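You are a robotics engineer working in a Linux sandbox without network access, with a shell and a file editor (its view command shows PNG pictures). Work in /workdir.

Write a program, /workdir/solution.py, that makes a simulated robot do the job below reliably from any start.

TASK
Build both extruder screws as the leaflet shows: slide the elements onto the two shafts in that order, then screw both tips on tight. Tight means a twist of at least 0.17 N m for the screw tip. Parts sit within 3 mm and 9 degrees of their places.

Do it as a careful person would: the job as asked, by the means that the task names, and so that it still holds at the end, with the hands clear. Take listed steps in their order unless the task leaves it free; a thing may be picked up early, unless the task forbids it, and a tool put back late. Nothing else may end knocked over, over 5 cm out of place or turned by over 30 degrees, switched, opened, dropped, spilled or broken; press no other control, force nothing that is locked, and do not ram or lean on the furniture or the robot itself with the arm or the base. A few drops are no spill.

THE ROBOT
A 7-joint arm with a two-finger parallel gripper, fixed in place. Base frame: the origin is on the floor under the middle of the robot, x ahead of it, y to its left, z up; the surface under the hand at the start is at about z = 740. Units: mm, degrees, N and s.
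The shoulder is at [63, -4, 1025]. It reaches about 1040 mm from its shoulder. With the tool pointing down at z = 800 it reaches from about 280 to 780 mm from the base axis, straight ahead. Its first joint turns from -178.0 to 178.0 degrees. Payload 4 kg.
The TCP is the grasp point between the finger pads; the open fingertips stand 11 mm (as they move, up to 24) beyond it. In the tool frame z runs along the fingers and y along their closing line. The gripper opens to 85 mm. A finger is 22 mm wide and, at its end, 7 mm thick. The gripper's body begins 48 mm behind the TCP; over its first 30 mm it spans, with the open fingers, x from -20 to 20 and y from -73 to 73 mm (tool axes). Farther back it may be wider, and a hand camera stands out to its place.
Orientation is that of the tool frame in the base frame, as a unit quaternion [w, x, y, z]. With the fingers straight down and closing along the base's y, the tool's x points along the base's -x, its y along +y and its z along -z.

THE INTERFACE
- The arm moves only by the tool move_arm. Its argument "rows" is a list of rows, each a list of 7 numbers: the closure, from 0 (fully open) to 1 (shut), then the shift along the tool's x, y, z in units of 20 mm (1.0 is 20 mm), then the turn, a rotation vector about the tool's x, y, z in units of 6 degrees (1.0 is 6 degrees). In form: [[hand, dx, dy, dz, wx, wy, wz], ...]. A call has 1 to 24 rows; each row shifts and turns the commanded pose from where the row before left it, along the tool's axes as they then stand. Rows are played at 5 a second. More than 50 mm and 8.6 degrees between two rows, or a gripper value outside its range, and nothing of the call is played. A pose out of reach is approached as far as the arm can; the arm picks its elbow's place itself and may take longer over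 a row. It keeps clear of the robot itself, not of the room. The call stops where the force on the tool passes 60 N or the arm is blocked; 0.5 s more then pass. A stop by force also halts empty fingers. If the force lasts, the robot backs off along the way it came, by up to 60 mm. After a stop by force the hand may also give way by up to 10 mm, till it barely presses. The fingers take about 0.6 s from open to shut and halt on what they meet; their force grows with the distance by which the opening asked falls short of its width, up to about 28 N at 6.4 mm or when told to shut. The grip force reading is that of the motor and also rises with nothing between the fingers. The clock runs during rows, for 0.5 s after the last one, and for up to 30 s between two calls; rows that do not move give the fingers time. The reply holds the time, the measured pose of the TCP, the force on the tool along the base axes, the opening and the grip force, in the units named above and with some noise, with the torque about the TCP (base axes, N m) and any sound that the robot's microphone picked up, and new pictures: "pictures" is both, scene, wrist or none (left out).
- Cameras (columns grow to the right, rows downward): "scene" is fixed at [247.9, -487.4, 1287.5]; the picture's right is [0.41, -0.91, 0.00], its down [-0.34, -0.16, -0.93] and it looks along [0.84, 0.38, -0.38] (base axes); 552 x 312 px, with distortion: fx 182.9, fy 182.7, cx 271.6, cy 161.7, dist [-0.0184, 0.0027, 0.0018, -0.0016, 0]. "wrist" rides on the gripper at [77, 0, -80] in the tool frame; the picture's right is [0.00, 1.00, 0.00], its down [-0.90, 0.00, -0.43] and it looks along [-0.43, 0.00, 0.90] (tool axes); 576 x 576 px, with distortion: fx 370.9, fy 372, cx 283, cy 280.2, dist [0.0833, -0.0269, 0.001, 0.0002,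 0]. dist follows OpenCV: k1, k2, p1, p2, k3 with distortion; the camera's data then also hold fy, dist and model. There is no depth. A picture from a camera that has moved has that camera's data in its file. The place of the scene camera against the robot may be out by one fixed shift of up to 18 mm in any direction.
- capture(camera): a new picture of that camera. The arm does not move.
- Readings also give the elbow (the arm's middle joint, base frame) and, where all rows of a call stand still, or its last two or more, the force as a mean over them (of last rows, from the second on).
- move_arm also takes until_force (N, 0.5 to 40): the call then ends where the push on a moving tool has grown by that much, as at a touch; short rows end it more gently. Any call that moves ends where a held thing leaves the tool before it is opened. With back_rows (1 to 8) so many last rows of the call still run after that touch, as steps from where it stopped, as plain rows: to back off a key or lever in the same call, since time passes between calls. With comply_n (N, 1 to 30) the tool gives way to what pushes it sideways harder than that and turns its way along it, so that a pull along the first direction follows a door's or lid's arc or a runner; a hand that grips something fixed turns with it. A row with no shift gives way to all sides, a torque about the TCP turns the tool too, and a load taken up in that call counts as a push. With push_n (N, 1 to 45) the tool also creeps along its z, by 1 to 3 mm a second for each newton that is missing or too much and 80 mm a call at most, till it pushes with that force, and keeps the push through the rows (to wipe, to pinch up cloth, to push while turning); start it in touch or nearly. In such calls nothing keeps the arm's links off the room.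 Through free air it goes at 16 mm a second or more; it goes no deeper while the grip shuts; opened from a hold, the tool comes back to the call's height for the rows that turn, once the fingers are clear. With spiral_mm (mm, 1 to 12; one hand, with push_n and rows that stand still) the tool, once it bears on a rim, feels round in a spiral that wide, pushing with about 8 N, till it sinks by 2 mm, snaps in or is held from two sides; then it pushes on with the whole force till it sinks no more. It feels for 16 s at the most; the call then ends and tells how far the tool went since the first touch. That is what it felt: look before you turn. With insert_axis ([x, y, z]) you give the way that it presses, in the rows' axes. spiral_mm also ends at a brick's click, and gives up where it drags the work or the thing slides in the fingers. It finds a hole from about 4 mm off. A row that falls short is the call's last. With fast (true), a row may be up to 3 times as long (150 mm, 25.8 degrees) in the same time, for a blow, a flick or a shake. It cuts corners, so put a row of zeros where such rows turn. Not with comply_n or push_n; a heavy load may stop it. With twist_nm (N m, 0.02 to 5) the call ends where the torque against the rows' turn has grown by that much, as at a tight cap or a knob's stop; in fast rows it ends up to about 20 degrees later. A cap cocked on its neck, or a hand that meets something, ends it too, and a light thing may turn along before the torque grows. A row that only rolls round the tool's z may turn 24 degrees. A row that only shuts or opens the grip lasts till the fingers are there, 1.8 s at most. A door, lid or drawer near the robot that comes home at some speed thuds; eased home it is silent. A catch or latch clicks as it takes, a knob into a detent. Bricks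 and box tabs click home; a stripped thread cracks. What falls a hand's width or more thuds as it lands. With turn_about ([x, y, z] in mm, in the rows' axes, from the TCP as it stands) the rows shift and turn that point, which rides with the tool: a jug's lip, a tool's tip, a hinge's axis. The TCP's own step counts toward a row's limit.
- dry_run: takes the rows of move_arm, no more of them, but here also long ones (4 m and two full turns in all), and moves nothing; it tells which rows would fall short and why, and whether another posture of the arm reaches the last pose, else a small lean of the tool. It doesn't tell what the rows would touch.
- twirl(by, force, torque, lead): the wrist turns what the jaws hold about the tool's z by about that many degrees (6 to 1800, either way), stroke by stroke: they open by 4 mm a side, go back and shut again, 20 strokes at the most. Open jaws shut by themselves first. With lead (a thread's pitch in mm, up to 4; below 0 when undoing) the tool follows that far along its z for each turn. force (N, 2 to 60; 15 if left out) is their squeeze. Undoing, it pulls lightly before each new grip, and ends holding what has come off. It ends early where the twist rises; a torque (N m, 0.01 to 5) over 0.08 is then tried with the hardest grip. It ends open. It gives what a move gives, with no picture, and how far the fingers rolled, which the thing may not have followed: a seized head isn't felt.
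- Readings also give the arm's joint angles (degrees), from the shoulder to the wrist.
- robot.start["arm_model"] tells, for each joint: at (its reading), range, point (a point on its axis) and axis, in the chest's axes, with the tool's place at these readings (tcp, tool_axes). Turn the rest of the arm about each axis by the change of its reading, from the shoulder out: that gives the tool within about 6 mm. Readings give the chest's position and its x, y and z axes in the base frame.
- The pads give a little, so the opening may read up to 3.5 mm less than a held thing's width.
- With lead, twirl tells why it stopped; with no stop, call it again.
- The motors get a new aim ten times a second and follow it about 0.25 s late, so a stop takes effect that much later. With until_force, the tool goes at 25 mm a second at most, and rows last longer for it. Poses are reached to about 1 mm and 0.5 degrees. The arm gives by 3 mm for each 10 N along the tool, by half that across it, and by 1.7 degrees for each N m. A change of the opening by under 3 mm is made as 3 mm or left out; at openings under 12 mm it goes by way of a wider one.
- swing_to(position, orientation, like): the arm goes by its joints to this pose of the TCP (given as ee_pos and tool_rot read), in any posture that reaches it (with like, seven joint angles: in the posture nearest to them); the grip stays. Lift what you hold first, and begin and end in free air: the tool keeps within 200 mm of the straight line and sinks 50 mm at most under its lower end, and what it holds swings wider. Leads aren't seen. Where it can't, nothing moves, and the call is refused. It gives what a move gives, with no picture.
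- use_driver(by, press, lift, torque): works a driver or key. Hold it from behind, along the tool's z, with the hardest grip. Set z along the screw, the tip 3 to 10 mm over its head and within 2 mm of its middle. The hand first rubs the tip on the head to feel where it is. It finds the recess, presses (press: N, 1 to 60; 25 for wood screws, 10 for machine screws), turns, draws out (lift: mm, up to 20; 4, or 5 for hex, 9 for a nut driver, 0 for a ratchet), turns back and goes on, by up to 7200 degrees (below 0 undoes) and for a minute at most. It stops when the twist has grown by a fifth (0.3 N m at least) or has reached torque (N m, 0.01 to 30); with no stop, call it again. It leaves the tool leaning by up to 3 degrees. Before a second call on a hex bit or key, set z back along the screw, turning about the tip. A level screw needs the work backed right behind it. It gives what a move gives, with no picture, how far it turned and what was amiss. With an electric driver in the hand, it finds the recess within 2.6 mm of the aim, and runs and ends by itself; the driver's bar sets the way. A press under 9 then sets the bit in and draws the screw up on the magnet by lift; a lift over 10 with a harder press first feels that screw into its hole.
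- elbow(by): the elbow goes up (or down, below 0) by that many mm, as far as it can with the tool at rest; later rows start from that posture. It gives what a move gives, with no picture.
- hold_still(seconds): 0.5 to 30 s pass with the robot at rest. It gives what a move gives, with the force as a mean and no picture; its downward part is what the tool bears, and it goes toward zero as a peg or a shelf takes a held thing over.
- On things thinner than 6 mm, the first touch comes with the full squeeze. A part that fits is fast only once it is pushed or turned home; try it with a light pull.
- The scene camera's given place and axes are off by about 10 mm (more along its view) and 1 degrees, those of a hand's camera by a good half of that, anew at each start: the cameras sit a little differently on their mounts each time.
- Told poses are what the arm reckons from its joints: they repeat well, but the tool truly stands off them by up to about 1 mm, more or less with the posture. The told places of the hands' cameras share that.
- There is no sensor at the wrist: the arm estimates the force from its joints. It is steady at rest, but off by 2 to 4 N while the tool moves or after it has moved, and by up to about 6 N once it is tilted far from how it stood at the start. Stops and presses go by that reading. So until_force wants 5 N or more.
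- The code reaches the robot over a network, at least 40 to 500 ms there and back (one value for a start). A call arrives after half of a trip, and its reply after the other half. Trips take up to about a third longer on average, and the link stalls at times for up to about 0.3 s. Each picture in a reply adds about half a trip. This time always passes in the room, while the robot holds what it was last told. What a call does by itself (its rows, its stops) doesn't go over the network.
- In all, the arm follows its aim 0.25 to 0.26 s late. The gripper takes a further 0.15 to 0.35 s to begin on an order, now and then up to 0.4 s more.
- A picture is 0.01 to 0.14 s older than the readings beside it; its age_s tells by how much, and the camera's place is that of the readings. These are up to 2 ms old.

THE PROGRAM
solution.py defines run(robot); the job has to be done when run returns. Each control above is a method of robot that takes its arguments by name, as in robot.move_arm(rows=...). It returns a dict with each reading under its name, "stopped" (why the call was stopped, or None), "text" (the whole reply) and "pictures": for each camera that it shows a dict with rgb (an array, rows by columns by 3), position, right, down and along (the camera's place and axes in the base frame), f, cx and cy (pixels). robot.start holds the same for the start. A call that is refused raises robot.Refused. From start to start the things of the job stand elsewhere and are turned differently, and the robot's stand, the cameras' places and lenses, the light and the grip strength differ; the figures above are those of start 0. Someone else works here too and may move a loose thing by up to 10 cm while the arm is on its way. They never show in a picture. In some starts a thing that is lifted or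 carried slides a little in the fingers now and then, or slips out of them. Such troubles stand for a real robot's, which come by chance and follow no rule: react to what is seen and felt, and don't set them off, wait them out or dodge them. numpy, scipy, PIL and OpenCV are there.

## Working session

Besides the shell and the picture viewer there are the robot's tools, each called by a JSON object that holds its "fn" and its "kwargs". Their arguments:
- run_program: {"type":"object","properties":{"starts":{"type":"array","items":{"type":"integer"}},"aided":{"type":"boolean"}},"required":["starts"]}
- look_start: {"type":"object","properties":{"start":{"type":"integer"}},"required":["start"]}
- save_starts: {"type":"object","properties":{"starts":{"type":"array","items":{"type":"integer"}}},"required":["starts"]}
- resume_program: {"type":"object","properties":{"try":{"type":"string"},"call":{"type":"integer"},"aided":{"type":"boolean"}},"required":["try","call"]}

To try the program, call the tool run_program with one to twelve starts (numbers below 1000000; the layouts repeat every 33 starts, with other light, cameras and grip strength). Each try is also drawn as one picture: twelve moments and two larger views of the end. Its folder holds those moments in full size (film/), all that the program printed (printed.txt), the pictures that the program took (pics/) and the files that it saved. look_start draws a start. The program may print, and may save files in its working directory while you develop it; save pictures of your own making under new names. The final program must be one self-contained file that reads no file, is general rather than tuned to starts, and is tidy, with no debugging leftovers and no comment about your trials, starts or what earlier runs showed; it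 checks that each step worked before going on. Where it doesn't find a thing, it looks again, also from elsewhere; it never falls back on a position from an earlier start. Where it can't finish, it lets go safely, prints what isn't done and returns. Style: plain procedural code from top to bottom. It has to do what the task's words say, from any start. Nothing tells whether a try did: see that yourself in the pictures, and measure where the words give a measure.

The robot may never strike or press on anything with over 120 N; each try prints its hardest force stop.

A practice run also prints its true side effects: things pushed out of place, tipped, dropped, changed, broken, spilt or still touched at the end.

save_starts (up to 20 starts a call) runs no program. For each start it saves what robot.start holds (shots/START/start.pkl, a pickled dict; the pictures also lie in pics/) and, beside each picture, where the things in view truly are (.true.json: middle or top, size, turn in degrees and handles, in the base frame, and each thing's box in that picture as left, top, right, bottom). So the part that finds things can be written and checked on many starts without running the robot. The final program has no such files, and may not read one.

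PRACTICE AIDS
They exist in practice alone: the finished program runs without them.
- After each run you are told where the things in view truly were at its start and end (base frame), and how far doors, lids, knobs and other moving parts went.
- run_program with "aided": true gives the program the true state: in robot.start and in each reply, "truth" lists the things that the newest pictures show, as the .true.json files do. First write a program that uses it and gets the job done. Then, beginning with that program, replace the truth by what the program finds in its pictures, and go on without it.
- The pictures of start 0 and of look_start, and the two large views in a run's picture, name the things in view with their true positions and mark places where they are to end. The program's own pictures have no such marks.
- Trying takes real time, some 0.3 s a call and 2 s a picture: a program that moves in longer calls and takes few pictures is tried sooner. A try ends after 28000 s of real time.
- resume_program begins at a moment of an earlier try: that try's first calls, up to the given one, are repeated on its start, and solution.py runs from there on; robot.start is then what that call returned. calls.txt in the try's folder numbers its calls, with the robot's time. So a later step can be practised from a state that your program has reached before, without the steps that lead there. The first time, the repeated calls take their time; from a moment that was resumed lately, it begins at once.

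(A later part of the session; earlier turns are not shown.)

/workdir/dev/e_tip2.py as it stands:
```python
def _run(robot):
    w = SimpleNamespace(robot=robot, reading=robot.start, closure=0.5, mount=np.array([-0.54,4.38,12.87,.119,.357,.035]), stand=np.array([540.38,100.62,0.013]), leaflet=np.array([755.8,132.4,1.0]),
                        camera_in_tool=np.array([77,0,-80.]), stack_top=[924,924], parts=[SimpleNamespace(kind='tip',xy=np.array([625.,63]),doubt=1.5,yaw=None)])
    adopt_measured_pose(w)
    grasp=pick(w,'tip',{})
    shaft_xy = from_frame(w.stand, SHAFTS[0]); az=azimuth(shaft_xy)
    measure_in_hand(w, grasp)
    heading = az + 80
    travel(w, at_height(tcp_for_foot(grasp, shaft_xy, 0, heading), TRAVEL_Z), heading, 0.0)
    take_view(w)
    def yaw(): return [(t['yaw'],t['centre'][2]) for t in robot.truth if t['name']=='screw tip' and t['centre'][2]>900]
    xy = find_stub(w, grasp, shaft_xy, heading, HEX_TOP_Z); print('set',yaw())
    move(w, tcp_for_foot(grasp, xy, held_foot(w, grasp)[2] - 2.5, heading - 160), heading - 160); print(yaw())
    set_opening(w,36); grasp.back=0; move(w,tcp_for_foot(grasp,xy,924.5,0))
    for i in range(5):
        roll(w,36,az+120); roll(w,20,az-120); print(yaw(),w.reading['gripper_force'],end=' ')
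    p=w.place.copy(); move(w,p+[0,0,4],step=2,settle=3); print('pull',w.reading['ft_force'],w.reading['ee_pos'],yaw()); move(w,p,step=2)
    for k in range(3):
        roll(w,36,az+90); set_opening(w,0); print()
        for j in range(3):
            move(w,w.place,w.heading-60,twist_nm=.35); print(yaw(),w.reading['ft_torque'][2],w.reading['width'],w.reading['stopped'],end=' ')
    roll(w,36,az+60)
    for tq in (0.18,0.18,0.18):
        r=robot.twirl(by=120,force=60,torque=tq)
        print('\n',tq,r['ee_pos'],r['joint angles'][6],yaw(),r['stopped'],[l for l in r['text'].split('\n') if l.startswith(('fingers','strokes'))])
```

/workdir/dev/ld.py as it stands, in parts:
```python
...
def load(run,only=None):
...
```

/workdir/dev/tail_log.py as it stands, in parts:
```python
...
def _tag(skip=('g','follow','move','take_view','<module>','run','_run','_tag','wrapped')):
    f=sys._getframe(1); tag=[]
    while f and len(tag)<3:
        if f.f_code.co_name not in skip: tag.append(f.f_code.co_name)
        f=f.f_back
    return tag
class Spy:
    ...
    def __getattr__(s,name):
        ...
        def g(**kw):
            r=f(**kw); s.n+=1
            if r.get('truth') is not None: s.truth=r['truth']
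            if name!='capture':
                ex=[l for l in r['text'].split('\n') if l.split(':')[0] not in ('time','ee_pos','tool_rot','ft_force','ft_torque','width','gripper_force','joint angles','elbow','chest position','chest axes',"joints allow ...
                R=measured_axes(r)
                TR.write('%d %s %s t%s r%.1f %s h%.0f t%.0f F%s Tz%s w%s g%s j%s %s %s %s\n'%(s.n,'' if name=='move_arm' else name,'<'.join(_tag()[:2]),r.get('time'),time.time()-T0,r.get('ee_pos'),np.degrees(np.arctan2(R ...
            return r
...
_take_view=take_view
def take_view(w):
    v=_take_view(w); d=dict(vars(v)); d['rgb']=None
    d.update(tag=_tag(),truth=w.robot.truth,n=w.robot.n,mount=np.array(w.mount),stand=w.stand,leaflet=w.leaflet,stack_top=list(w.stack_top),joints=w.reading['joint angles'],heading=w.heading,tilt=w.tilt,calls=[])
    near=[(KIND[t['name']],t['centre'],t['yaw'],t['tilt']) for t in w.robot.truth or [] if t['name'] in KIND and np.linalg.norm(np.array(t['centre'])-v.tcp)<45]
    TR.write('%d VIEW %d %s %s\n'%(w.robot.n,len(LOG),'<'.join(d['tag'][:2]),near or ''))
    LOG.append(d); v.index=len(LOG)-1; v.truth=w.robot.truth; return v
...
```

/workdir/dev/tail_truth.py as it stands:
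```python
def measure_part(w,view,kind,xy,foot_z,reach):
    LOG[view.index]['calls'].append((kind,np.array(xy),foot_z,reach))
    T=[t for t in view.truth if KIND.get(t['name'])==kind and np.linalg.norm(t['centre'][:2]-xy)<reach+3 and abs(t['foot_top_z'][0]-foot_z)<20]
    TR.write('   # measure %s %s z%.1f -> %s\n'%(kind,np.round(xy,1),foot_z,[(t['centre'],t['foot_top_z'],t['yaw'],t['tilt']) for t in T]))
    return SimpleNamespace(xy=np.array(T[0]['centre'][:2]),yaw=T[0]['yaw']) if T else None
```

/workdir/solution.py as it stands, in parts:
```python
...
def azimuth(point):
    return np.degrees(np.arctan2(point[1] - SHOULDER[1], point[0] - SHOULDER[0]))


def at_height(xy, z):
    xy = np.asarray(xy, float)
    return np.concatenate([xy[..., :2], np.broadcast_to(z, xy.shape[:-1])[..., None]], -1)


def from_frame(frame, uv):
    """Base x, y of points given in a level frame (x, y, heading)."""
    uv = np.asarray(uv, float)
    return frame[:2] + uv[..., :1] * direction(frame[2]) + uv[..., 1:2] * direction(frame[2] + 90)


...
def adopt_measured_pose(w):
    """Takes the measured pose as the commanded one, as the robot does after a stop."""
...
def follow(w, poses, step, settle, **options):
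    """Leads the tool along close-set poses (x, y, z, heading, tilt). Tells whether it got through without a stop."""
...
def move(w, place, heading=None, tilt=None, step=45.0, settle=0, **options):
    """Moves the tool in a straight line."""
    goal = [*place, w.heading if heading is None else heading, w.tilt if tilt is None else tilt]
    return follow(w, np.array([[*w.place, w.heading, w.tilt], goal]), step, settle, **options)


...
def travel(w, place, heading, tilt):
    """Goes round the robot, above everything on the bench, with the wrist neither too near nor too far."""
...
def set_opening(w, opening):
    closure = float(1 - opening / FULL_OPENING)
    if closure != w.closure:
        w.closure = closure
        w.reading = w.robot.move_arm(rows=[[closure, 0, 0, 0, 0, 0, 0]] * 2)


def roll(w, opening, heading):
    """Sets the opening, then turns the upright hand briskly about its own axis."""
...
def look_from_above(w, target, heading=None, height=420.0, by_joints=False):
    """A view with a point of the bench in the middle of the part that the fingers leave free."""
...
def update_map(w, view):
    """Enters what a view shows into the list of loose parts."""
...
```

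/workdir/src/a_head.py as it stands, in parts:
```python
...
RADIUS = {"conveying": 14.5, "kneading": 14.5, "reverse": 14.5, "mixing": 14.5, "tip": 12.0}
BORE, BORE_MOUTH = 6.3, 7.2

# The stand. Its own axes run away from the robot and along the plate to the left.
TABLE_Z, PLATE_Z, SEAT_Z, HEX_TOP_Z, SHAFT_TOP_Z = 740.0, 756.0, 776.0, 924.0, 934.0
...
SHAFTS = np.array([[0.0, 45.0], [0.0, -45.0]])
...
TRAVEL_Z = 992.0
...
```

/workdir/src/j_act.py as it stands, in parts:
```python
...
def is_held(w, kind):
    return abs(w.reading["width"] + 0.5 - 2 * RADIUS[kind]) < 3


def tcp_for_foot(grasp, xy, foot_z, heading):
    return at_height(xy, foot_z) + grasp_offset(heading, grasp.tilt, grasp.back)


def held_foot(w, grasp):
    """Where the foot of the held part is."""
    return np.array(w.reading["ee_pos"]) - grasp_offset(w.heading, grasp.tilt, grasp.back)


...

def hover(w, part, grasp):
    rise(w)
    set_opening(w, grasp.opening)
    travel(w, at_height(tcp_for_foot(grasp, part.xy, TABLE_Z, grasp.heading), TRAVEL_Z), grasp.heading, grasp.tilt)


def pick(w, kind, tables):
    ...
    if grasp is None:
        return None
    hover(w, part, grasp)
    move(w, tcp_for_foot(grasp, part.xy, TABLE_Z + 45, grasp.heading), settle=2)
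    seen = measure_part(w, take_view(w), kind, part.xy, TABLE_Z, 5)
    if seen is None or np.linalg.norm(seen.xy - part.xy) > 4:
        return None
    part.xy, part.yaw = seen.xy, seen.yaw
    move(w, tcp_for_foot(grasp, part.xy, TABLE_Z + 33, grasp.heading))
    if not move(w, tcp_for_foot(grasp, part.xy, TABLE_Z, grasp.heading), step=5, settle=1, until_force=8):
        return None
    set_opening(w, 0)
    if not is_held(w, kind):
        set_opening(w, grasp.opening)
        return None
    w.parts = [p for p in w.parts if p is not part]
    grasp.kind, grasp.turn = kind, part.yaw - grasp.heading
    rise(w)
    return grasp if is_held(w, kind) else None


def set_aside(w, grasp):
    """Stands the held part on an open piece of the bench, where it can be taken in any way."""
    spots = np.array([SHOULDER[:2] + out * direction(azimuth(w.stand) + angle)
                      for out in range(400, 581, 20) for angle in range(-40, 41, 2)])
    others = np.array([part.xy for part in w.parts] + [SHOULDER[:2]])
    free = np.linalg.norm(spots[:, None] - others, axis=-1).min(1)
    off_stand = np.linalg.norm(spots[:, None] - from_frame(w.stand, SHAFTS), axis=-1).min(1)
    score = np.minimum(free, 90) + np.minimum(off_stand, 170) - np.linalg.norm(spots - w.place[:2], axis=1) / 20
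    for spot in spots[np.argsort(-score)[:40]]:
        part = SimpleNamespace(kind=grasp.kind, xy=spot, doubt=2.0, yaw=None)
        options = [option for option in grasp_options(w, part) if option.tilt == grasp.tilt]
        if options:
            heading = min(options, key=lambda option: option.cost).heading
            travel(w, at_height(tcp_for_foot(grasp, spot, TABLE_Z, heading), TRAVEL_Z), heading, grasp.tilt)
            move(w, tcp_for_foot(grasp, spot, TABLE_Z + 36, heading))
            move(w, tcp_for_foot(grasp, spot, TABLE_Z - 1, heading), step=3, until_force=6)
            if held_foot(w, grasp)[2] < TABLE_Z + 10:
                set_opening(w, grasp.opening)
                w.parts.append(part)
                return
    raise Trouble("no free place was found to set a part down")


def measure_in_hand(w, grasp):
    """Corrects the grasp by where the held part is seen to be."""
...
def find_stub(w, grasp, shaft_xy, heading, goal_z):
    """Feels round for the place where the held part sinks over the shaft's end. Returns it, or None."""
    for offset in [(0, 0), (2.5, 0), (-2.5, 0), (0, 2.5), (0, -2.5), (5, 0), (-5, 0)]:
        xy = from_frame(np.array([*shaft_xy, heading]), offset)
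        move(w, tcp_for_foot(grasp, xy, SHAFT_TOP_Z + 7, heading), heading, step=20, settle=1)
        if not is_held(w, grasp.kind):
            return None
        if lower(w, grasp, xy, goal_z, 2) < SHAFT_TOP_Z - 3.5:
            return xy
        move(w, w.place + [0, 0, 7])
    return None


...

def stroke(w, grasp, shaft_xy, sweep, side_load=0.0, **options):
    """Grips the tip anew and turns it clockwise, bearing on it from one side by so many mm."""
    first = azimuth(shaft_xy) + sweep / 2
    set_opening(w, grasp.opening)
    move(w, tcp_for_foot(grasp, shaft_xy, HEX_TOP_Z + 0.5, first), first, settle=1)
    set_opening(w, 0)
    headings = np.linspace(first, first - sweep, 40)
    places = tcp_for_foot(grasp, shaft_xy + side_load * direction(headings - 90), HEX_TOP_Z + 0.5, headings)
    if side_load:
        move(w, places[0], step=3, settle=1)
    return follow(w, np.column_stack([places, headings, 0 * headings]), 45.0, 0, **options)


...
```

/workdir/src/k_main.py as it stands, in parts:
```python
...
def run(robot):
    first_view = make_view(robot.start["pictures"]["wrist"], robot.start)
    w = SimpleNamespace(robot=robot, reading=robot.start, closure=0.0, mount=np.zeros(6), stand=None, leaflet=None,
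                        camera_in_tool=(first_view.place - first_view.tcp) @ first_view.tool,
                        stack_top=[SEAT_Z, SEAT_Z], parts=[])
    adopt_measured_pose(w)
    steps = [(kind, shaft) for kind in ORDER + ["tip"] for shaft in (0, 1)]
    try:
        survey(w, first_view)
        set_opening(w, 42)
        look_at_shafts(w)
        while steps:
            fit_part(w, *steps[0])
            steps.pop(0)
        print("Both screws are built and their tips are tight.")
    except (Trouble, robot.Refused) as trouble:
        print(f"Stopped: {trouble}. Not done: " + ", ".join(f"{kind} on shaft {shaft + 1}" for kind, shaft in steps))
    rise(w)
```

```bash
cd /workdir; python3 - <<'E'
p='src/j_act.py'; s=open(p).read()
a=s.index('def stroke(')
s=s[:a]+'''def holds_against_pull(w):
    """Whether the gripped tip stays put under a light pull."""
    start, before = w.place, w.robot.hold_still(seconds=0.5)["ft_force"][2]
    move(w, start + [0, 0, 6], step=3)
    pull = before - w.reading["ft_force"][2]
    move(w, start, step=3)
    return pull > 4


def screw_tip(w, grasp, shaft):
    """Sets the held tip on a shaft and screws it tight. Tells whether it went on."""
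    shaft_xy = from_frame(w.stand, SHAFTS[shaft])
    ahead = azimuth(shaft_xy)
    measure_in_hand(w, grasp)
    travel(w, at_height(tcp_for_foot(grasp, shaft_xy, 0, ahead + 80), TRAVEL_Z), ahead + 80, 0.0)
    take_view(w)
    xy = find_stub(w, grasp, shaft_xy, ahead + 80, HEX_TOP_Z)
    if xy is None:
        return False
    move(w, tcp_for_foot(grasp, xy, held_foot(w, grasp)[2] - 2.5, ahead - 80), ahead - 80)
    if not holds_against_pull(w):
        return False
    set_opening(w, grasp.opening)
    grasp.back = 0.0
    for _ in range(9):
        roll(w, grasp.opening, ahead + 120)
        move(w, tcp_for_foot(grasp, xy, HEX_TOP_Z + 0.5, w.heading), tilt=0.0)
        roll(w, 0, ahead - 120)
    roll(w, grasp.opening, ahead + 60)
    for _ in range(3):
        move(w, tcp_for_foot(grasp, xy, HEX_TOP_Z + 0.5, w.heading), tilt=0.0)
        w.reading = w.robot.twirl(by=360, force=60, torque=TIGHT)
        adopt_measured_pose(w)
        w.closure = None
        set_opening(w, grasp.opening)
        if w.reading["stopped"]:
            break
    return True


'''
s=s.replace('''        adopt_measured_pose(w)
        w.closure = None
        set_opening(w, grasp.opening)
        if w.reading["stopped"]:
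            break
''','''        adopt_measured_pose(w)
        if w.reading["stopped"]:
            break
''')
s=s.replace('''    hover(w, part, grasp)
    move(w, tcp_for_foot(grasp, part.xy, TABLE_Z + 45''','''    if (grasp.heading, grasp.tilt) != (w.heading, w.tilt):
        hover(w, part, grasp)
    move(w, tcp_for_foot(grasp, part.xy, TABLE_Z + 45''')
s=s.replace('''    move(w, tcp_for_foot(grasp, part.xy, TABLE_Z + 33, grasp.heading))
    if not move(w, tcp_for_foot(grasp, part.xy, TABLE_Z, grasp.heading), step=5, settle=1, until_force=8):
        return None
''','''    approach = [[*tcp_for_foot(grasp, part.xy, z, grasp.heading), grasp.heading, grasp.tilt] for z in (TABLE_Z + 34, TABLE_Z)]
    if not follow(w, np.array([[*w.place, w.heading, w.tilt]] + approach), 5, 1, until_force=8):
        return None
''')
s=s.replace('''        move(w, tcp_for_foot(grasp, xy, SHAFT_TOP_Z + 7, heading), heading, step=20, settle=1)
        if not is_held(w, grasp.kind):
            return None
''','''        if not (is_held(w, grasp.kind) and move(w, tcp_for_foot(grasp, xy, SHAFT_TOP_Z + 6, heading), heading, step=20)):
            return None
''')
s=s.replace('''    take_view(w)
    set_opening(w, grasp.opening)
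    return True''','''    set_opening(w, grasp.opening)
    return True''')
open(p,'w').write(s)
p='src/k_main.py'; s=open(p).read()
s=s.replace('''            set_aside(w, grasp)
''','''            set_aside(w, grasp)
        else:
            update_map(w, look_from_above(w, w.place))
''')
open(p,'w').write(s)
p='src/a_head.py'; s=open(p).read()
s=s.replace('BORE, BORE_MOUTH = 6.3, 7.2\n','BORE, BORE_MOUTH = 6.3, 7.2\nTIGHT = 0.2\n')
open(p,'w').write(s)
p='dev/tail_log.py'; s=open(p).read()
s=s.replace("""r.get('stopped') or '',ex or ''))""","""r.get('stopped') or '',(ex or '') if name!='elbow' else ''))
                if {'screw_tip','tighten'}&set(_tag()) and s.truth: TR.write('      tip %s\\n'%[(t['yaw'],t['centre'][2]) for t in s.truth if t['name']=='screw tip' and np.linalg.norm(np.array(t['centre'])-r['ee_pos'])<45])
                pass""")
open(p,'w').write(s)
p='dev/tail_truth.py'; s=open(p).read()
s=s.replace("if T else None","if T and min(T[0]['tilt'],180-T[0]['tilt'])<25 else None")
open(p,'w').write(s)
E
cat src/[a-z]_*.py dev/tail_log.py dev/tail_truth.py > solution.py; python3 -c "import solution"
```

```text
(no output)
```

{"fn": "run_program", "kwargs": {"starts": [17,23,28,15], "aided": true}}

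```text
start 17: the program ran to its end; ended at 939 s after 460 calls; force stops 0; side effects: none; picture: runs/022_start17/film.png
truly, at the start (base frame, mm): conveying element middle [459.0, 408.0, 753.0], turned 54.0 degrees; kneading block middle [450.0, 115.0, 750.0], turned 112.0 degrees; reverse element middle [544.0, 420.0, 747.0], turned -165.0 degrees; conveying element middle [589.0, 314.0, 753.0], turned -105.0 degrees; mixing element middle [668.0, -18.0, 748.0], turned -138.0 degrees; kneading block middle [687.0, 69.0, 750.0], turned -15.0 degrees; conveying element middle [422.0, 272.0, 753.0], turned -87.0 degrees; conveying element middle [612.0, 193.0, 753.0], turned 96.0 degrees; kneading block middle [590.0, -154.0, 750.0], turned 135.0 degrees; reverse element middle [515.0, -100.0, 747.0], turned -124.0 degrees; conveying element middle [616.0, 99.0, 753.0], turned 166.0 degrees; mixing element middle [426.0, -59.0, 748.0], turned 164.0 degrees; kneading block middle [350.0, 40.0, 750.0], turned 51.0 degrees; conveying element middle [535.0, -320.0, 753.0], turned 141.0 degrees; screw tip middle [644.0, 261.0, 754.0], turned -92.0 degrees; screw tip middle [371.0, -169.0, 754.0], turned 118.0 degrees
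truly, at the end (base frame, mm): conveying element middle [540.0, 95.0, 849.0], turned -92.0 degrees; kneading block middle [540.0, 95.0, 888.0], turned 86.0 degrees; reverse element middle [540.0, 5.0, 829.0], turned -91.0 degrees; conveying element middle [540.0, 95.0, 789.0], turned -91.0 degrees; mixing element middle [540.0, 95.0, 870.0], turned -94.0 degrees; kneading block middle [540.0, 95.0, 812.0], turned -91.0 degrees; conveying element middle [540.0, 5.0, 789.0], turned -91.0 degrees; conveying element middle [540.0, 95.0, 911.0], turned 87.0 degrees; kneading block middle [540.0, 5.0, 812.0], turned -91.0 degrees; reverse element middle [540.0, 95.0, 829.0], turned 88.0 degrees; conveying element middle [540.0, 5.0, 911.0], turned 86.0 degrees; mixing element middle [540.0, 5.0, 870.0], turned 147.0 degrees; kneading block middle [540.0, 5.0, 888.0], turned -94.0 degrees; conveying element middle [540.0, 5.0, 849.0], turned -92.0 degrees; screw tip middle [540.0, 95.0, 938.0], turned -42.0 degrees; screw tip middle [540.0, 5.0, 938.0], turned -150.0 degrees
Both screws are built and their tips are tight.

start 23: the program ran to its end; ended at 1031 s after 468 calls; force stops 0; side effects: none; picture: runs/022_start23/film.png
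truly, at the start (base frame, mm): conveying element middle [456.0, -62.0, 753.0], turned 149.0 degrees; kneading block middle [653.0, -400.0, 750.0], turned 27.0 degrees; reverse element middle [558.0, -131.0, 747.0], turned -119.0 degrees; conveying element middle [612.0, -180.0, 753.0], turned -86.0 degrees; mixing element middle [337.0, -185.0, 748.0], turned -178.0 degrees; kneading block middle [687.0, -293.0, 750.0], turned 140.0 degrees; conveying element middle [400.0, -331.0, 753.0], turned 49.0 degrees; conveying element middle [396.0, -526.0, 753.0], turned -7.0 degrees; kneading block middle [554.0, -506.0, 750.0], turned -71.0 degrees; reverse element middle [267.0, -315.0, 747.0], turned -120.0 degrees; conveying element middle [328.0, -341.0, 753.0], turned -119.0 degrees; mixing element middle [242.0, -697.0, 748.0], turned 63.0 degrees; kneading block middle [414.0, -624.0, 750.0], turned -179.0 degrees; conveying element middle [576.0, -397.0, 753.0], turned -79.0 degrees; screw tip middle [526.0, -230.0, 754.0], turned 133.0 degrees; screw tip middle [465.0, -456.0, 754.0], turned -59.0 degrees
truly, at the end (base frame, mm): conveying element middle [420.0, -414.0, 849.0], turned -136.0 degrees; kneading block middle [421.0, -414.0, 888.0], turned 42.0 degrees; reverse element middle [485.0, -350.0, 829.0], turned -137.0 degrees; conveying element middle [421.0, -414.0, 789.0], turned -136.0 degrees; mixing element middle [421.0, -414.0, 870.0], turned -81.0 degrees; kneading block middle [484.0, -350.0, 888.0], turned 42.0 degrees; conveying element middle [421.0, -414.0, 911.0], turned 42.0 degrees; conveying element middle [484.0, -350.0, 849.0], turned 46.0 degrees; kneading block middle [484.0, -350.0, 812.0], turned -136.0 degrees; reverse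 element middle [420.0, -414.0, 829.0], turned -136.0 degrees; conveying element middle [484.0, -350.0, 911.0], turned -140.0 degrees; mixing element middle [484.0, -350.0, 870.0], turned 106.0 degrees; kneading block middle [421.0, -414.0, 812.0], turned -136.0 degrees; conveying element middle [484.0, -350.0, 789.0], turned -136.0 degrees; screw tip middle [484.0, -350.0, 938.0], turned -165.0 degrees; screw tip middle [421.0, -414.0, 938.0], turned -4.0 degrees
Both screws are built and their tips are tight.

start 28: the program ran to its end; ended at 356 s after 207 calls; force stops 0; side effects: none; picture: runs/022_start28/film.png
truly, at the start (base frame, mm): conveying element middle [787.0, 67.0, 753.0], turned -176.0 degrees; kneading block middle [796.0, 280.0, 750.0], turned -16.0 degrees; reverse element middle [552.0, 39.0, 747.0], turned 125.0 degrees; conveying element middle [738.0, 95.0, 753.0], turned 168.0 degrees; mixing element middle [678.0, -186.0, 748.0], turned -13.0 degrees; kneading block middle [753.0, -12.0, 750.0], turned 68.0 degrees; conveying element middle [752.0, -168.0, 753.0], turned -20.0 degrees; conveying element middle [517.0, -272.0, 753.0], turned 102.0 degrees; kneading block middle [602.0, -284.0, 750.0], turned -79.0 degrees; reverse element middle [723.0, -100.0, 747.0], turned 105.0 degrees; conveying element middle [562.0, -105.0, 753.0], turned 83.0 degrees; mixing element middle [700.0, -20.0, 748.0], turned -167.0 degrees; kneading block middle [795.0, -255.0, 750.0], turned 169.0 degrees; conveying element middle [701.0, -394.0, 753.0], turned -177.0 degrees; screw tip middle [461.0, -93.0, 754.0], turned -144.0 degrees; screw tip middle [705.0, -284.0, 754.0], turned -76.0 degrees
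truly, at the end (base frame, mm): conveying element middle [640.0, -5.0, 789.0], turned -90.0 degrees; kneading block middle [640.0, -95.0, 812.0], turned 90.0 degrees; reverse element middle [640.0, -5.0, 829.0], turned 90.0 degrees; conveying element middle [640.0, -95.0, 789.0], turned -90.0 degrees; mixing element middle [637.0, -261.0, 748.0], turned -113.0 degrees; kneading block middle [753.0, -12.0, 750.0], turned 68.0 degrees; conveying element middle [640.0, -5.0, 849.0], turned -90.0 degrees; conveying element middle [524.0, -312.0, 753.0], turned 106.0 degrees; kneading block middle [640.0, -5.0, 812.0], turned -90.0 degrees; reverse element middle [640.0, -95.0, 829.0], turned -90.0 degrees; conveying element middle [562.0, -105.0, 753.0], turned 83.0 degrees; mixing element middle [700.0, -20.0, 748.0], turned -167.0 degrees; kneading block middle [795.0, -255.0, 750.0], turned 169.0 degrees; conveying element middle [640.0, -95.0, 849.0], turned -90.0 degrees; screw tip middle [461.0, -93.0, 754.0], turned -144.0 degrees; screw tip middle [705.0, -284.0, 754.0], turned -76.0 degrees
Stopped: no mixing part was found within reach. Not done: mixing on shaft 1, mixing on shaft 2, kneading on shaft 1, kneading on shaft 2, conveying on shaft 1, conveying on shaft 2, tip on shaft 1, tip on shaft 2

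start 15: the program ran to its end; ended at 985 s after 417 calls; force stops 0; side effects: none; picture: runs/022_start15/film.png
truly, at the start (base frame, mm): conveying element middle [570.0, -3.0, 753.0], turned -141.0 degrees; kneading block middle [611.0, 101.0, 750.0], turned -116.0 degrees; reverse element middle [676.0, 208.0, 747.0], turned 46.0 degrees; conveying element middle [462.0, 246.0, 753.0], turned -143.0 degrees; mixing element middle [636.0, 284.0, 748.0], turned 142.0 degrees; kneading block middle [758.0, 161.0, 750.0], turned -68.0 degrees; conveying element middle [837.0, 18.0, 753.0], turned 60.0 degrees; conveying element middle [687.0, -328.0, 753.0], turned -105.0 degrees; kneading block middle [616.0, -184.0, 750.0], turned 100.0 degrees; reverse element middle [626.0, -25.0, 747.0], turned -62.0 degrees; conveying element middle [828.0, -162.0, 753.0], turned 106.0 degrees; mixing element middle [734.0, -181.0, 748.0], turned -127.0 degrees; kneading block middle [633.0, -250.0, 750.0], turned -166.0 degrees; conveying element middle [774.0, -21.0, 753.0], turned -129.0 degrees; screw tip middle [635.0, -128.0, 754.0], turned 164.0 degrees; screw tip middle [546.0, -238.0, 754.0], turned 3.0 degrees
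truly, at the end (base frame, mm): conveying element middle [690.0, 45.0, 789.0], turned 89.0 degrees; kneading block middle [690.0, 45.0, 888.0], turned -95.0 degrees; reverse element middle [690.0, 45.0, 829.0], turned -92.0 degrees; conveying element middle [690.0, -45.0, 789.0], turned -91.0 degrees; mixing element middle [690.0, 45.0, 870.0], turned 26.0 degrees; kneading block middle [690.0, -45.0, 888.0], turned -94.0 degrees; conveying element middle [690.0, 45.0, 849.0], turned 86.0 degrees; conveying element middle [690.0, 45.0, 911.0], turned -96.0 degrees; kneading block middle [690.0, -45.0, 812.0], turned 89.0 degrees; reverse element middle [690.0, -45.0, 829.0], turned -91.0 degrees; conveying element middle [690.0, -45.0, 849.0], turned 87.0 degrees; mixing element middle [690.0, -45.0, 870.0], turned -153.0 degrees; kneading block middle [690.0, 45.0, 812.0], turned 88.0 degrees; conveying element middle [690.0, -45.0, 911.0], turned -94.0 degrees; screw tip middle [690.0, 45.0, 938.0], turned -62.0 degrees; screw tip middle [690.0, -45.0, 938.0], turned 93.0 degrees
Both screws are built and their tips are tight.
```

```bash
cd /workdir; for s in 17 23 28 15; do T=runs/022_start$s/trace.txt; echo == $s; tail -1 $T; stat -c %y runs/022_start$s/printed.txt; grep "# survey" $T; grep -E "left the tool|# pick None|out of reach|blocked|direct0" $T | sed 's/ j\[[^]]*\]//' | cut -c1-170; grep -E "^      tip" $T | sed 's/.*\[(\([-0-9]*\).0, 9\([0-9]*\).0)\]/\1:\2/' | uniq | tr '\n' ' '; echo; grep twirl $T | sed 's/.*torque.: 0.2}//' | cut -c1-100; grep -A1 holds_against $T | grep -o "F\[[^]]*\]" | tr '\n' ' '; done
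```

```text
== 17
cpu 37 real 656
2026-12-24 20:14:04.286418074 +0000
   # survey [540.2  52.1   0. ] [  1.18   2.45 -14.67  -0.35  -0.37   0.33] ['c', 'c', 'c', 'c', 'c', 'c', 'k', 'k', 'k', 'k', 'm', 'm', 'r', 'r', 't', 't']
-25:80 -25:54 -25:43 176:42 -64:41 56:40 176:40 -64:39 56:38 -37:38 -39:38 -41:38 -40:38 -42:38 -133:80 -133:54 -133:43 67:42 -172:41 -50:40 -51:40 73:40 72:40 -166:39 -167:39 -46:38 -47:38 -145:38 -147:38 -148:38 -149:38 -150:38 
 the twist at the wrist rose to the torque asked for ['fingers rolled: 1.0', 'strokes: 2', 'stopped:
 the twist at the wrist rose to the torque asked for ['fingers rolled: 1.0', 'strokes: 2', 'stopped:
F[-1.5, -6.2, 3.2] F[0.5, -5.9, -5.3] F[-1.6, -6.2, 3.2] F[-2.0, -6.3, 3.9] F[0.3, -5.9, -5.0] F[-1.8, -6.2, 3.6] == 23
cpu 36 real 708
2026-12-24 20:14:53.074420131 +0000
   # survey [ 451.7 -381.9  -45. ] [ 3.84  5.33 -2.15  0.28  0.44 -0.05] ['c', 'c', 'c', 'c', 'c', 'c', 'k', 'k', 'k', 'k', 'm', 'm', 'r', 'r', 't', 't']
   # choose_part tip [ 464. -458.] doubt1.7 h-44 t-10 back0.0 cost23.7 room4.2 direct0
   # pick h-43 t-10 back0.0 cost25.7 room3.3 direct0
-161:80 -161:54 -160:43 45:42 164:41 -78:40 39:40 158:39 -83:38 -161:38 -163:38 -164:38 -165:38 0:80 0:54 0:43 -159:42 -36:41 85:40 -155:40 -34:39 86:38 0:38 -1:38 -2:38 -3:38 -4:38 
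 the twist at the wrist rose to the torque asked for ['fingers rolled: 21.0', 'strokes: 2', 'stopped
 the twist at the wrist rose to the torque asked for ['fingers rolled: 2.0', 'strokes: 2', 'stopped:
F[6.0, -1.0, 1.5] F[7.4, -2.4, -6.3] F[6.3, -1.3, 1.2] F[4.5, 3.8, 2.3] F[5.7, 2.3, -5.1] F[4.5, 3.8, 2.3] == 28
cpu 25 real 258
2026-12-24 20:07:21.706401093 +0000
   # survey [640.6 -50.4   0. ] [ 8.02  4.93 11.81 -0.37  0.19  0.25] ['c', 'c', 'c', 'c', 'c', 'c', 'k', 'k', 'k', 'k', 'm', 'm', 'r', 'r', 't', 't']
39  travel<thread_element t59.3 r54.7 [626.5, -59.7, 990.9] h-95 t35 F[-1.3, 0.1, -0.4] Tz0.24 w0.0 g34.4  stopped in row 6: the held thing left the tool; the commanded p
206  rise<pick t354.7 r256.7 [668.1, -190.0, 955.1] h33 t35 F[-0.2, -0.3, 0.3] Tz0.33 w0.0 g31.5  stopped in row 5: the held thing left the tool; the commanded pose is no
   # pick None

== 15
cpu 32 real 754
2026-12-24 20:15:42.714422225 +0000
   # survey [ 6.908e+02 -1.000e-01  0.000e+00] [-5.39 -2.21  1.73 -0.41 -0.6  -0.08] ['c', 'c', 'c', 'c', 'c', 'c', 'c', 'k', 'k', 'k', 'k', 'm', 'm', 'r', 'r', 't', 't']
   # pick None
-54:80 -54:54 -53:43 149:42 -92:41 26:40 141:40 -100:39 20:38 19:38 -52:38 -53:38 -54:38 -55:38 -59:38 -61:38 -62:38 105:81 105:56 105:43 -55:42 67:41 -170:40 -49:40 -50:40 71:39 -169:38 98:38 96:38 94:38 93:38 
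  ['fingers rolled: 326.0', 'strokes: 9']
  ['fingers rolled: 360.0', 'strokes: 8']
  ['fingers rolled: 360.0', 'strokes: 6']
 the twist at the wrist rose to the torque asked for ['fingers rolled: 2.0', 'strokes: 2', 'stopped:
F[0.9, 4.1, 1.8] F[2.8, 4.1, -6.3] F[1.4, 4.0, 0.5] F[-1.2, 2.3, 5.9] F[0.4, 3.7, -3.5] F[-1.2, 3.6, 4.2] 
```

```bash
cd /workdir; python3 - <<'E'
s=open('dev/e_tip.py').read()
a=s.index('    for i in range(5)')
s=s[:a]+'''    for i in range(5):
        roll(w,36,az+120); roll(w,0,az-120); print(yaw(),w.reading['gripper_force'],end=' ')
    def tz():
        r=robot.hold_still(seconds=.5); F=np.array(r['ft_force']); p=np.array(r['ee_pos'])[:2]-xy
        return '%.2f(%.2f)%s'%(r['ft_torque'][2],(p[0]*F[1]-p[1]*F[0])/1000,int(yaw()[0][0]))
    roll(w,36,az+100); move(w,w.place,az+90); print('\\nopen',tz()); set_opening(w,0); print('shut',tz())
    for j in range(8): move(w,w.place,w.heading-10); print(tz(),end=' ')
    print()
    for j in range(24): move(w,w.place,w.heading-3); print(tz(),end=' ')
    print()
    for j in range(6):
        move(w,w.place,w.heading-(5 if j<3 else 2)); a=tz(); set_opening(w,36); b=tz(); set_opening(w,0); print(a,'open',b,'shut',tz())
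'''
open('dev/e_tip2.py','w').write(s)
E
cat src/[a-z]_*.py dev/tail_log.py dev/tail_truth.py dev/e_tip2.py > solution.py; python3 -c "import solution"
```

```text
(no output)
```

{"fn": "resume_program", "kwargs": {"try": "018_start10", "call": 394, "aided": true}}

```text
start 10: the program ran to its end; ended at 962 s after 131 calls; force stops 0; side effects: ext tip1 is still touched; picture: runs/023_start10/film.png
truly, at the start (base frame, mm): conveying element middle [710.0, 160.0, 753.0], turned 32.0 degrees; kneading block middle [484.0, 237.0, 750.0], turned 27.0 degrees; reverse element middle [627.0, 203.0, 747.0], turned -120.0 degrees; conveying element middle [596.0, 359.0, 753.0], turned 70.0 degrees; mixing element middle [429.0, 54.0, 748.0], turned 21.0 degrees; kneading block middle [517.0, 398.0, 750.0], turned -70.0 degrees; conveying element middle [541.0, 276.0, 753.0], turned 62.0 degrees; conveying element middle [557.0, -191.0, 753.0], turned 31.0 degrees; kneading block middle [715.0, -1.0, 750.0], turned -81.0 degrees; reverse element middle [691.0, -278.0, 747.0], turned 61.0 degrees; conveying element middle [646.0, -76.0, 753.0], turned 48.0 degrees; mixing element middle [403.0, -25.0, 748.0], turned -29.0 degrees; kneading block middle [720.0, -181.0, 750.0], turned 42.0 degrees; conveying element middle [637.0, 116.0, 753.0], turned -61.0 degrees; screw tip middle [661.0, 419.0, 754.0], turned 173.0 degrees; screw tip middle [625.0, 63.0, 754.0], turned -78.0 degrees
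truly, at the end (base frame, mm): conveying element middle [540.0, 145.0, 789.0], turned -91.0 degrees; kneading block middle [540.0, 55.0, 888.0], turned 91.0 degrees; reverse element middle [540.0, 55.0, 829.0], turned -90.0 degrees; conveying element middle [540.0, 55.0, 789.0], turned 90.0 degrees; mixing element middle [540.0, 145.0, 870.0], turned -93.0 degrees; kneading block middle [540.0, 55.0, 812.0], turned -90.0 degrees; conveying element middle [540.0, 55.0, 911.0], turned 90.0 degrees; conveying element middle [540.0, 145.0, 911.0], turned -96.0 degrees; kneading block middle [540.0, 145.0, 888.0], turned -95.0 degrees; reverse element middle [540.0, 145.0, 829.0], turned 87.0 degrees; conveying element middle [540.0, 55.0, 849.0], turned 89.0 degrees; mixing element middle [540.0, 55.0, 870.0], turned -30.0 degrees; kneading block middle [540.0, 145.0, 812.0], turned 88.0 degrees; conveying element middle [540.0, 145.0, 849.0], turned -93.0 degrees; screw tip middle [661.0, 419.0, 754.0], turned 173.0 degrees; screw tip middle [540.0, 145.0, 938.0], turned 51.0 degrees
set [(49.0, 943.0)]
[(-109.0, 942.0)]
[(8.0, 941.0)] 22.3 [(123.0, 940.0)] 21.6 [(-118.0, 940.0)] 21.9 [(2.0, 939.0)] 22.1 [(122.0, 938.0)] 22.1 
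open -0.24(-0.00)122
shut -0.25(0.00)122
-0.09(0.00)112 -0.09(0.00)102 0.04(0.00)92 -0.03(0.00)82 -0.10(0.00)72 0.03(0.00)63 -0.10(0.00)57 -0.16(0.00)57 
-0.27(0.00)56 -0.10(0.00)56 -0.16(0.00)56 -0.14(0.00)56 0.09(-0.00)56 0.13(-0.01)56 0.10(-0.01)55 0.21(-0.01)55 0.05(-0.01)54 -0.04(-0.00)54 0.07(-0.01)54 0.06(-0.01)54 -0.10(-0.01)54 -0.14(-0.00)54 -0.13(-0.01)54 -0.04(-0.01)54 0.01(-0.01)53 -0.06(-0.01)53 -0.07(-0.01)53 -0.01(-0.00)52 -0.11(-0.00)52 -0.12(-0.00)52 -0.08(-0.00)52 -0.24(-0.00)52 
-0.33(-0.00)52 open -0.32(0.00)52 shut -0.32(-0.00)52
-0.27(-0.00)52 open -0.37(-0.00)52 shut -0.34(0.00)52
-0.22(-0.00)52 open -0.23(0.00)52 shut -0.13(-0.00)52
-0.13(-0.00)52 open -0.26(0.00)52 shut -0.34(-0.00)52
-0.29(-0.00)51 open -0.34(-0.00)51 shut -0.26(-0.00)51
-0.20(-0.00)51 open -0.20(-0.00)51 shut -0.08(-0.00)51
```

```bash
cd /workdir; python3 - <<'E'
import pickle
L=pickle.load(open('runs/022_start15/log.pkl','rb'))
print([t for t in L[-1]['truth'] if t['name'] not in('conveying element','kneading block','reverse element','mixing element')])
E
awk '/choose_part tip/{n++} n==1' runs/022_start15/trace.txt | grep -v "^      tip" | tail -n +14 | sed 's/ r[0-9.]* / /' | cut -c1-150 | awk 'NR<8 || NR>22'; cat runs/022_start15/printed.txt; ls runs/022_start15
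```

```text
[{'name': 'screw tip', 'centre': [690.0, 45.0, 938.0], 'size': [24.0, 24.0, 28.0], 'yaw': -62.0, 'tilt': 0, 'foot_top_z': [924.0, 952.0]}, {'name': 'screw tip', 'centre': [690.0, -45.0, 938.0], 'size': [24.0, 24.0, 28.0], 'yaw': 93.0, 'tilt': 0, 'foot_top_z': [924.0, 952.0]}]
319 VIEW 87 measure_in_hand<screw_tip [('tip', [634.0, -128.0, 980.0], 164.0, 0)]
   # measure tip [ 633.8 -127.7] z966.7 -> [([634.0, -128.0, 980.0], [966.0, 994.0], 164.0, 0)]
320  travel<screw_tip t537.6 [690.0, 44.5, 992.8] h84 t0 F[-0.5, -0.6, -0.4] Tz0.04 w23.6 g22.7 j[-2, 50, -17, 40, 13, 91, 74]   
321 VIEW 88 screw_tip<fit_part [('tip', [690.0, 44.0, 980.0], -54.0, 0)]
322  find_stub<screw_tip t538.8 [690.7, 44.7, 967.2] h84 t0 F[0.2, 0.0, -0.3] Tz-0.01 w23.6 g22.4 j[-2, 50, -17, 44, 13, 86, 74]   
323  lower<find_stub t541.1 [690.5, 45.3, 956.1] h84 t0 F[-1.0, 1.8, 6.7] Tz0.0 w23.6 g22.5 j[-2, 50, -17, 46, 13, 84, 74] {'until_force': 8}  
324  screw_tip<fit_part t546.1 [690.2, 46.2, 955.2] h-76 t0 F[1.0, 4.1, 1.5] Tz-0.07 w23.6 g22.5 j[10, 49, 15, 48, -12, 84, -74]   
340  roll<screw_tip t593.5 [690.8, 46.6, 951.7] h-116 t-0 F[0.0, 1.7, 1.0] Tz0.07 w23.6 g22.9 j[23, 56, 59, 49, -46, 92, -99]   
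341  roll<screw_tip t598.7 [690.6, 43.7, 952.1] h124 t-0 F[-0.4, 0.1, 0.3] Tz-0.02 w36.8 g0.0 j[-11, 56, -49, 46, 39, 89, 102]   
342  screw_tip<fit_part t599.4 [690.5, 44.3, 952.3] h124 t-0 F[-0.3, 0.4, 0.5] Tz-0.03 w36.8 g0.0 j[-11, 56, -49, 46, 39, 89, 102]   
343  roll<screw_tip t604.5 [690.9, 46.4, 951.9] h-116 t-0 F[0.0, 3.0, 1.0] Tz-0.1 w23.6 g23.0 j[22, 55, 53, 49, -41, 90, -101]   
344  roll<screw_tip t609.6 [690.5, 44.1, 952.4] h124 t-0 F[0.0, 0.7, 0.8] Tz-0.01 w36.8 g0.2 j[-13, 58, -57, 46, 46, 91, 100]   
345  screw_tip<fit_part t610.3 [690.5, 44.1, 952.5] h124 t-0 F[-0.1, 0.7, 1.2] Tz-0.02 w36.8 g0.1 j[-13, 58, -57, 46, 46, 91, 100]   
346  roll<screw_tip t615.4 [690.0, 44.6, 952.8] h-116 t-0 F[-1.5, 0.6, 1.6] Tz-0.08 w24.0 g22.7 j[21, 54, 51, 49, -40, 90, -101]   
347  roll<screw_tip t620.4 [690.8, 44.0, 952.1] h124 t0 F[1.2, 0.4, 1.1] Tz-0.01 w37.2 g0.1 j[-12, 58, -53, 46, 42, 90, 102]   
348  screw_tip<fit_part t621.1 [690.8, 44.3, 952.1] h124 t0 F[1.2, 0.3, 1.0] Tz-0.01 w37.2 g0.2 j[-12, 57, -53, 46, 42, 90, 101]   
349  roll<screw_tip t626.2 [689.7, 44.0, 952.8] h-116 t0 F[-2.3, -0.5, -0.9] Tz0.02 w24.0 g22.7 j[22, 55, 53, 48, -41, 91, -101]   
350  roll<screw_tip t631.4 [690.7, 43.7, 952.8] h124 t-0 F[0.2, 0.5, 0.7] Tz-0.03 w37.2 g0.0 j[-13, 58, -57, 46, 46, 91, 100]   
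351  screw_tip<fit_part t632.2 [690.5, 44.3, 952.0] h124 t-0 F[0.5, 0.3, 0.3] Tz0.0 w37.2 g0.0 j[-13, 58, -56, 46, 45, 91, 100]   
352  roll<screw_tip t637.2 [689.7, 44.3, 952.8] h-116 t-0 F[-1.2, 0.6, 1.5] Tz-0.1 w24.0 g22.1 j[21, 55, 52, 48, -40, 90, -101]   
353  roll<screw_tip t642.2 [690.6, 44.2, 952.4] h124 t-0 F[0.2, 0.5, 0.8] Tz-0.02 w37.2 g0.1 j[-12, 57, -51, 46, 40, 89, 102]   
354  screw_tip<fit_part t643.0 [690.6, 44.2, 952.3] h124 t-0 F[0.4, 0.4, 0.6] Tz0.01 w37.2 g0.1 j[-12, 57, -50, 46, 40, 90, 102]   
355  roll<screw_tip t648.1 [689.7, 43.9, 952.9] h-116 t0 F[-2.3, 1.0, -0.2] Tz0.12 w24.0 g22.6 j[23, 56, 59, 49, -46, 93, -99]   
356  roll<screw_tip t652.0 [690.8, 44.5, 952.4] h64 t-0 F[1.1, 0.5, 0.6] Tz-0.01 w37.2 g0.0 j[-12, 58, -54, 46, 44, 91, 41]   
357  screw_tip<fit_part t652.7 [690.7, 43.8, 952.3] h64 t-0 F[0.0, 0.8, 0.6] Tz-0.08 w37.2 g0.1 j[-12, 58, -54, 46, 44, 91, 41]   
358 twirl screw_tip<fit_part t722.4 [690.6, 45.1, 951.8] h79 t-0 F[0.7, 1.1, 1.4] Tz-0.05 w36.8 g0.0 j[-4, 52, -23, 46, 18, 85, 66] {'by': 360, 'force
359  screw_tip<fit_part t723.1 [690.5, 45.1, 950.9] h79 t-0 F[0.4, 0.8, 1.3] Tz0.0 w36.8 g0.0 j[-4, 52, -23, 46, 18, 85, 66]   
360 twirl screw_tip<fit_part t782.0 [690.6, 46.0, 949.8] h63 t-0 F[0.1, 0.4, 0.3] Tz-0.02 w36.4 g0.1 j[-1, 51, -13, 47, 10, 84, 54] {'by': 360, 'force
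361  screw_tip<fit_part t782.7 [690.8, 44.8, 951.1] h63 t-0 F[0.1, -0.1, 0.6] Tz0.02 w36.0 g0.0 j[-1, 50, -13, 46, 10, 84, 54]   
362 twirl screw_tip<fit_part t829.9 [690.8, 46.2, 952.0] h-126 t0 F[0.4, -0.1, 1.2] Tz-0.05 w36.4 g0.1 j[13, 50, 25, 48, -19, 85, -121] {'by': 360, 'f
363  rise<travel t830.7 [691.0, 46.1, 991.8] h-126 t0 F[1.1, 1.4, -0.4] Tz0.04 w36.0 g0.1 j[12, 50, 25, 41, -18, 92, -122]   
364  travel<look_along t836.0 [610.1, -116.4, 991.4] h48 t34 F[2.0, 0.8, -0.6] Tz0.21 w36.4 g0.1 j[-56, 38, -45, 84, -6, 53, 72]   
365  travel<look_along t837.0 [606.0, -122.4, 991.8] h55 t35 F[1.3, 1.9, -0.6] Tz0.01 w36.4 g0.1 j[-57, 42, -47, 80, -6, 59, 78]   
366 VIEW 89 look_along<look_at_shafts 
   # fit_part tip 0 DONE
Both screws are built and their tips are tight.
calls.txt
film
film.png
log.pkl
pics
printed.txt
solution.py
trace.txt
```

```bash
cd /workdir; cat > dev/e_tip3.py <<'E'
def _run(robot):
    w = SimpleNamespace(robot=robot, reading=robot.start, closure=0.5)
    adopt_measured_pose(w); az=azimuth(w.place); p=np.array([690.3,44.8,950.5])
    def yaw(): return [int(t['yaw']) for t in robot.truth if t['name']=='screw tip' and t['centre'][2]>900]
    robot.capture(camera='wrist')
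    for speed in (1.2,0.4):
      for opening in (36,0):
        print('\nspeed',speed,'opening',opening)
        for thr in ((0.06,0.1,0.15) if opening else (0.1,0.15,0.2,0.25,0.3,0.36)):
            set_opening(w,36); move(w,p,az+40,0.,settle=1); set_opening(w,opening); out=[]
            for k in range(2):
                h0=w.heading
                w.reading=robot.move_arm(rows=[[w.closure,0,0,0,0,0,speed]]*int(round(8/speed)),twist_nm=thr); adopt_measured_pose(w)
                out.append('%s@%.0f'%('STOP' if w.reading['stopped'] else 'no',h0-w.heading))
            print(thr,out,yaw(),end=' | ')
    set_opening(w,36)
E
cat src/[a-z]_*.py dev/tail_log.py dev/tail_truth.py dev/e_tip3.py > solution.py; python3 -c "import solution"
```

```text
(no output)
```

{"fn": "resume_program", "kwargs": {"try": "022_start15", "call": 357, "aided": true}}

```text
start 15: the program ran to its end; ended at 803 s after 80 calls; force stops 0; side effects: none; picture: runs/024_start15/film.png
truly, at the start (base frame, mm): conveying element middle [570.0, -3.0, 753.0], turned -141.0 degrees; kneading block middle [611.0, 101.0, 750.0], turned -116.0 degrees; reverse element middle [676.0, 208.0, 747.0], turned 46.0 degrees; conveying element middle [462.0, 246.0, 753.0], turned -143.0 degrees; mixing element middle [636.0, 284.0, 748.0], turned 142.0 degrees; kneading block middle [758.0, 161.0, 750.0], turned -68.0 degrees; conveying element middle [837.0, 18.0, 753.0], turned 60.0 degrees; conveying element middle [687.0, -328.0, 753.0], turned -105.0 degrees; kneading block middle [616.0, -184.0, 750.0], turned 100.0 degrees; reverse element middle [626.0, -25.0, 747.0], turned -62.0 degrees; conveying element middle [828.0, -162.0, 753.0], turned 106.0 degrees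; mixing element middle [734.0, -181.0, 748.0], turned -127.0 degrees; kneading block middle [633.0, -250.0, 750.0], turned -166.0 degrees; conveying element middle [774.0, -21.0, 753.0], turned -129.0 degrees; screw tip middle [635.0, -128.0, 754.0], turned 164.0 degrees; screw tip middle [546.0, -238.0, 754.0], turned 3.0 degrees
truly, at the end (base frame, mm): conveying element middle [690.0, 45.0, 789.0], turned 89.0 degrees; kneading block middle [690.0, 45.0, 888.0], turned -95.0 degrees; reverse element middle [690.0, 45.0, 829.0], turned -92.0 degrees; conveying element middle [690.0, -45.0, 789.0], turned -90.0 degrees; mixing element middle [690.0, 45.0, 870.0], turned 26.0 degrees; kneading block middle [690.0, -45.0, 888.0], turned -90.0 degrees; conveying element middle [690.0, 45.0, 849.0], turned 86.0 degrees; conveying element middle [690.0, 45.0, 911.0], turned -96.0 degrees; kneading block middle [690.0, -45.0, 812.0], turned 90.0 degrees; reverse element middle [690.0, -45.0, 829.0], turned -89.0 degrees; conveying element middle [690.0, -45.0, 849.0], turned 90.0 degrees; mixing element middle [690.0, -45.0, 870.0], turned -150.0 degrees; kneading block middle [690.0, 45.0, 812.0], turned 88.0 degrees; conveying element middle [690.0, -45.0, 911.0], turned -90.0 degrees; screw tip middle [690.0, 45.0, 938.0], turned -61.0 degrees; screw tip middle [546.0, -238.0, 754.0], turned 3.0 degrees

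speed 1.2 opening 36
0.06 ['STOP@6', 'STOP@4'] [-55] | 0.1 ['STOP@50', 'no@50'] [-55] | 0.15 ['STOP@24', 'no@51'] [-55] | 
speed 1.2 opening 0
0.1 ['STOP@2', 'STOP@1'] [-55] | 0.15 ['STOP@3', 'STOP@1'] [-56] | 0.2 ['no@50', 'STOP@8'] [-56] | 0.25 ['STOP@26', 'no@50'] [-57] | 0.3 ['no@51', 'STOP@7'] [-57] | 0.36 ['no@50', 'no@50'] [-58] | 
speed 0.4 opening 36
0.06 ['STOP@20', 'STOP@1'] [-58] | 0.1 ['STOP@6', 'STOP@44'] [-58] | 0.15 ['STOP@4', 'no@48'] [-58] | 
speed 0.4 opening 0
0.1 ['STOP@0', 'STOP@0'] [-58] | 0.15 ['STOP@0', 'no@48'] [-59] | 0.2 ['STOP@2', 'STOP@1'] [-59] | 0.25 ['no@48', 'no@48'] [-60] | 0.3 ['STOP@5', 'no@47'] [-61] | 0.36 ['STOP@4', 'no@47'] [-61] |
```

```bash
cd /workdir; cat > dev/e_tip3.py <<'E'
def _run(robot):
    w = SimpleNamespace(robot=robot, reading=robot.start, closure=0.5)
    adopt_measured_pose(w); az=azimuth(w.place); p=np.array([690.3,44.8,950.5])
    for thr in (8,12,16,22,30):
        set_opening(w,36); move(w,p,az+40,0.,settle=1); set_opening(w,0); z0=w.reading['ee_pos'][2]; f0=w.reading['ft_force'][2]
        ok=move(w,p+[0,0,14],step=5,until_force=thr)
        print('pull',thr,'STOP' if not ok else 'no',round(w.reading['ee_pos'][2]-z0,1),round(w.reading['ft_force'][2]-f0,1),w.reading['width'])
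    for thr in (12,20,30):
        set_opening(w,36); move(w,p+[0,0,1],az,0.,settle=1); set_opening(w,0); x0=w.reading['ee_pos'][0]; f0=w.reading['ft_force'][0]
        ok=move(w,w.place+[14,0,0],step=5,until_force=thr)
        print('slide',thr,'STOP' if not ok else 'no',round(w.reading['ee_pos'][0]-x0,1),round(w.reading['ft_force'][0]-f0,1),w.reading['width'])
    set_opening(w,36); move(w,p,az,0.,settle=1); set_opening(w,0)
    for dy in (10,20,28,34):
        move(w,p+[0,dy,0],step=3,settle=1); print('side',dy,w.reading['ee_pos'],w.reading['ft_force'],w.reading['width'],w.reading['gripper_force'])
    move(w,p,step=5)
    set_opening(w,36)
E
cat src/[a-z]_*.py dev/tail_log.py dev/tail_truth.py dev/e_tip3.py > solution.py; python3 -c "import solution"
```

```text
(no output)
```

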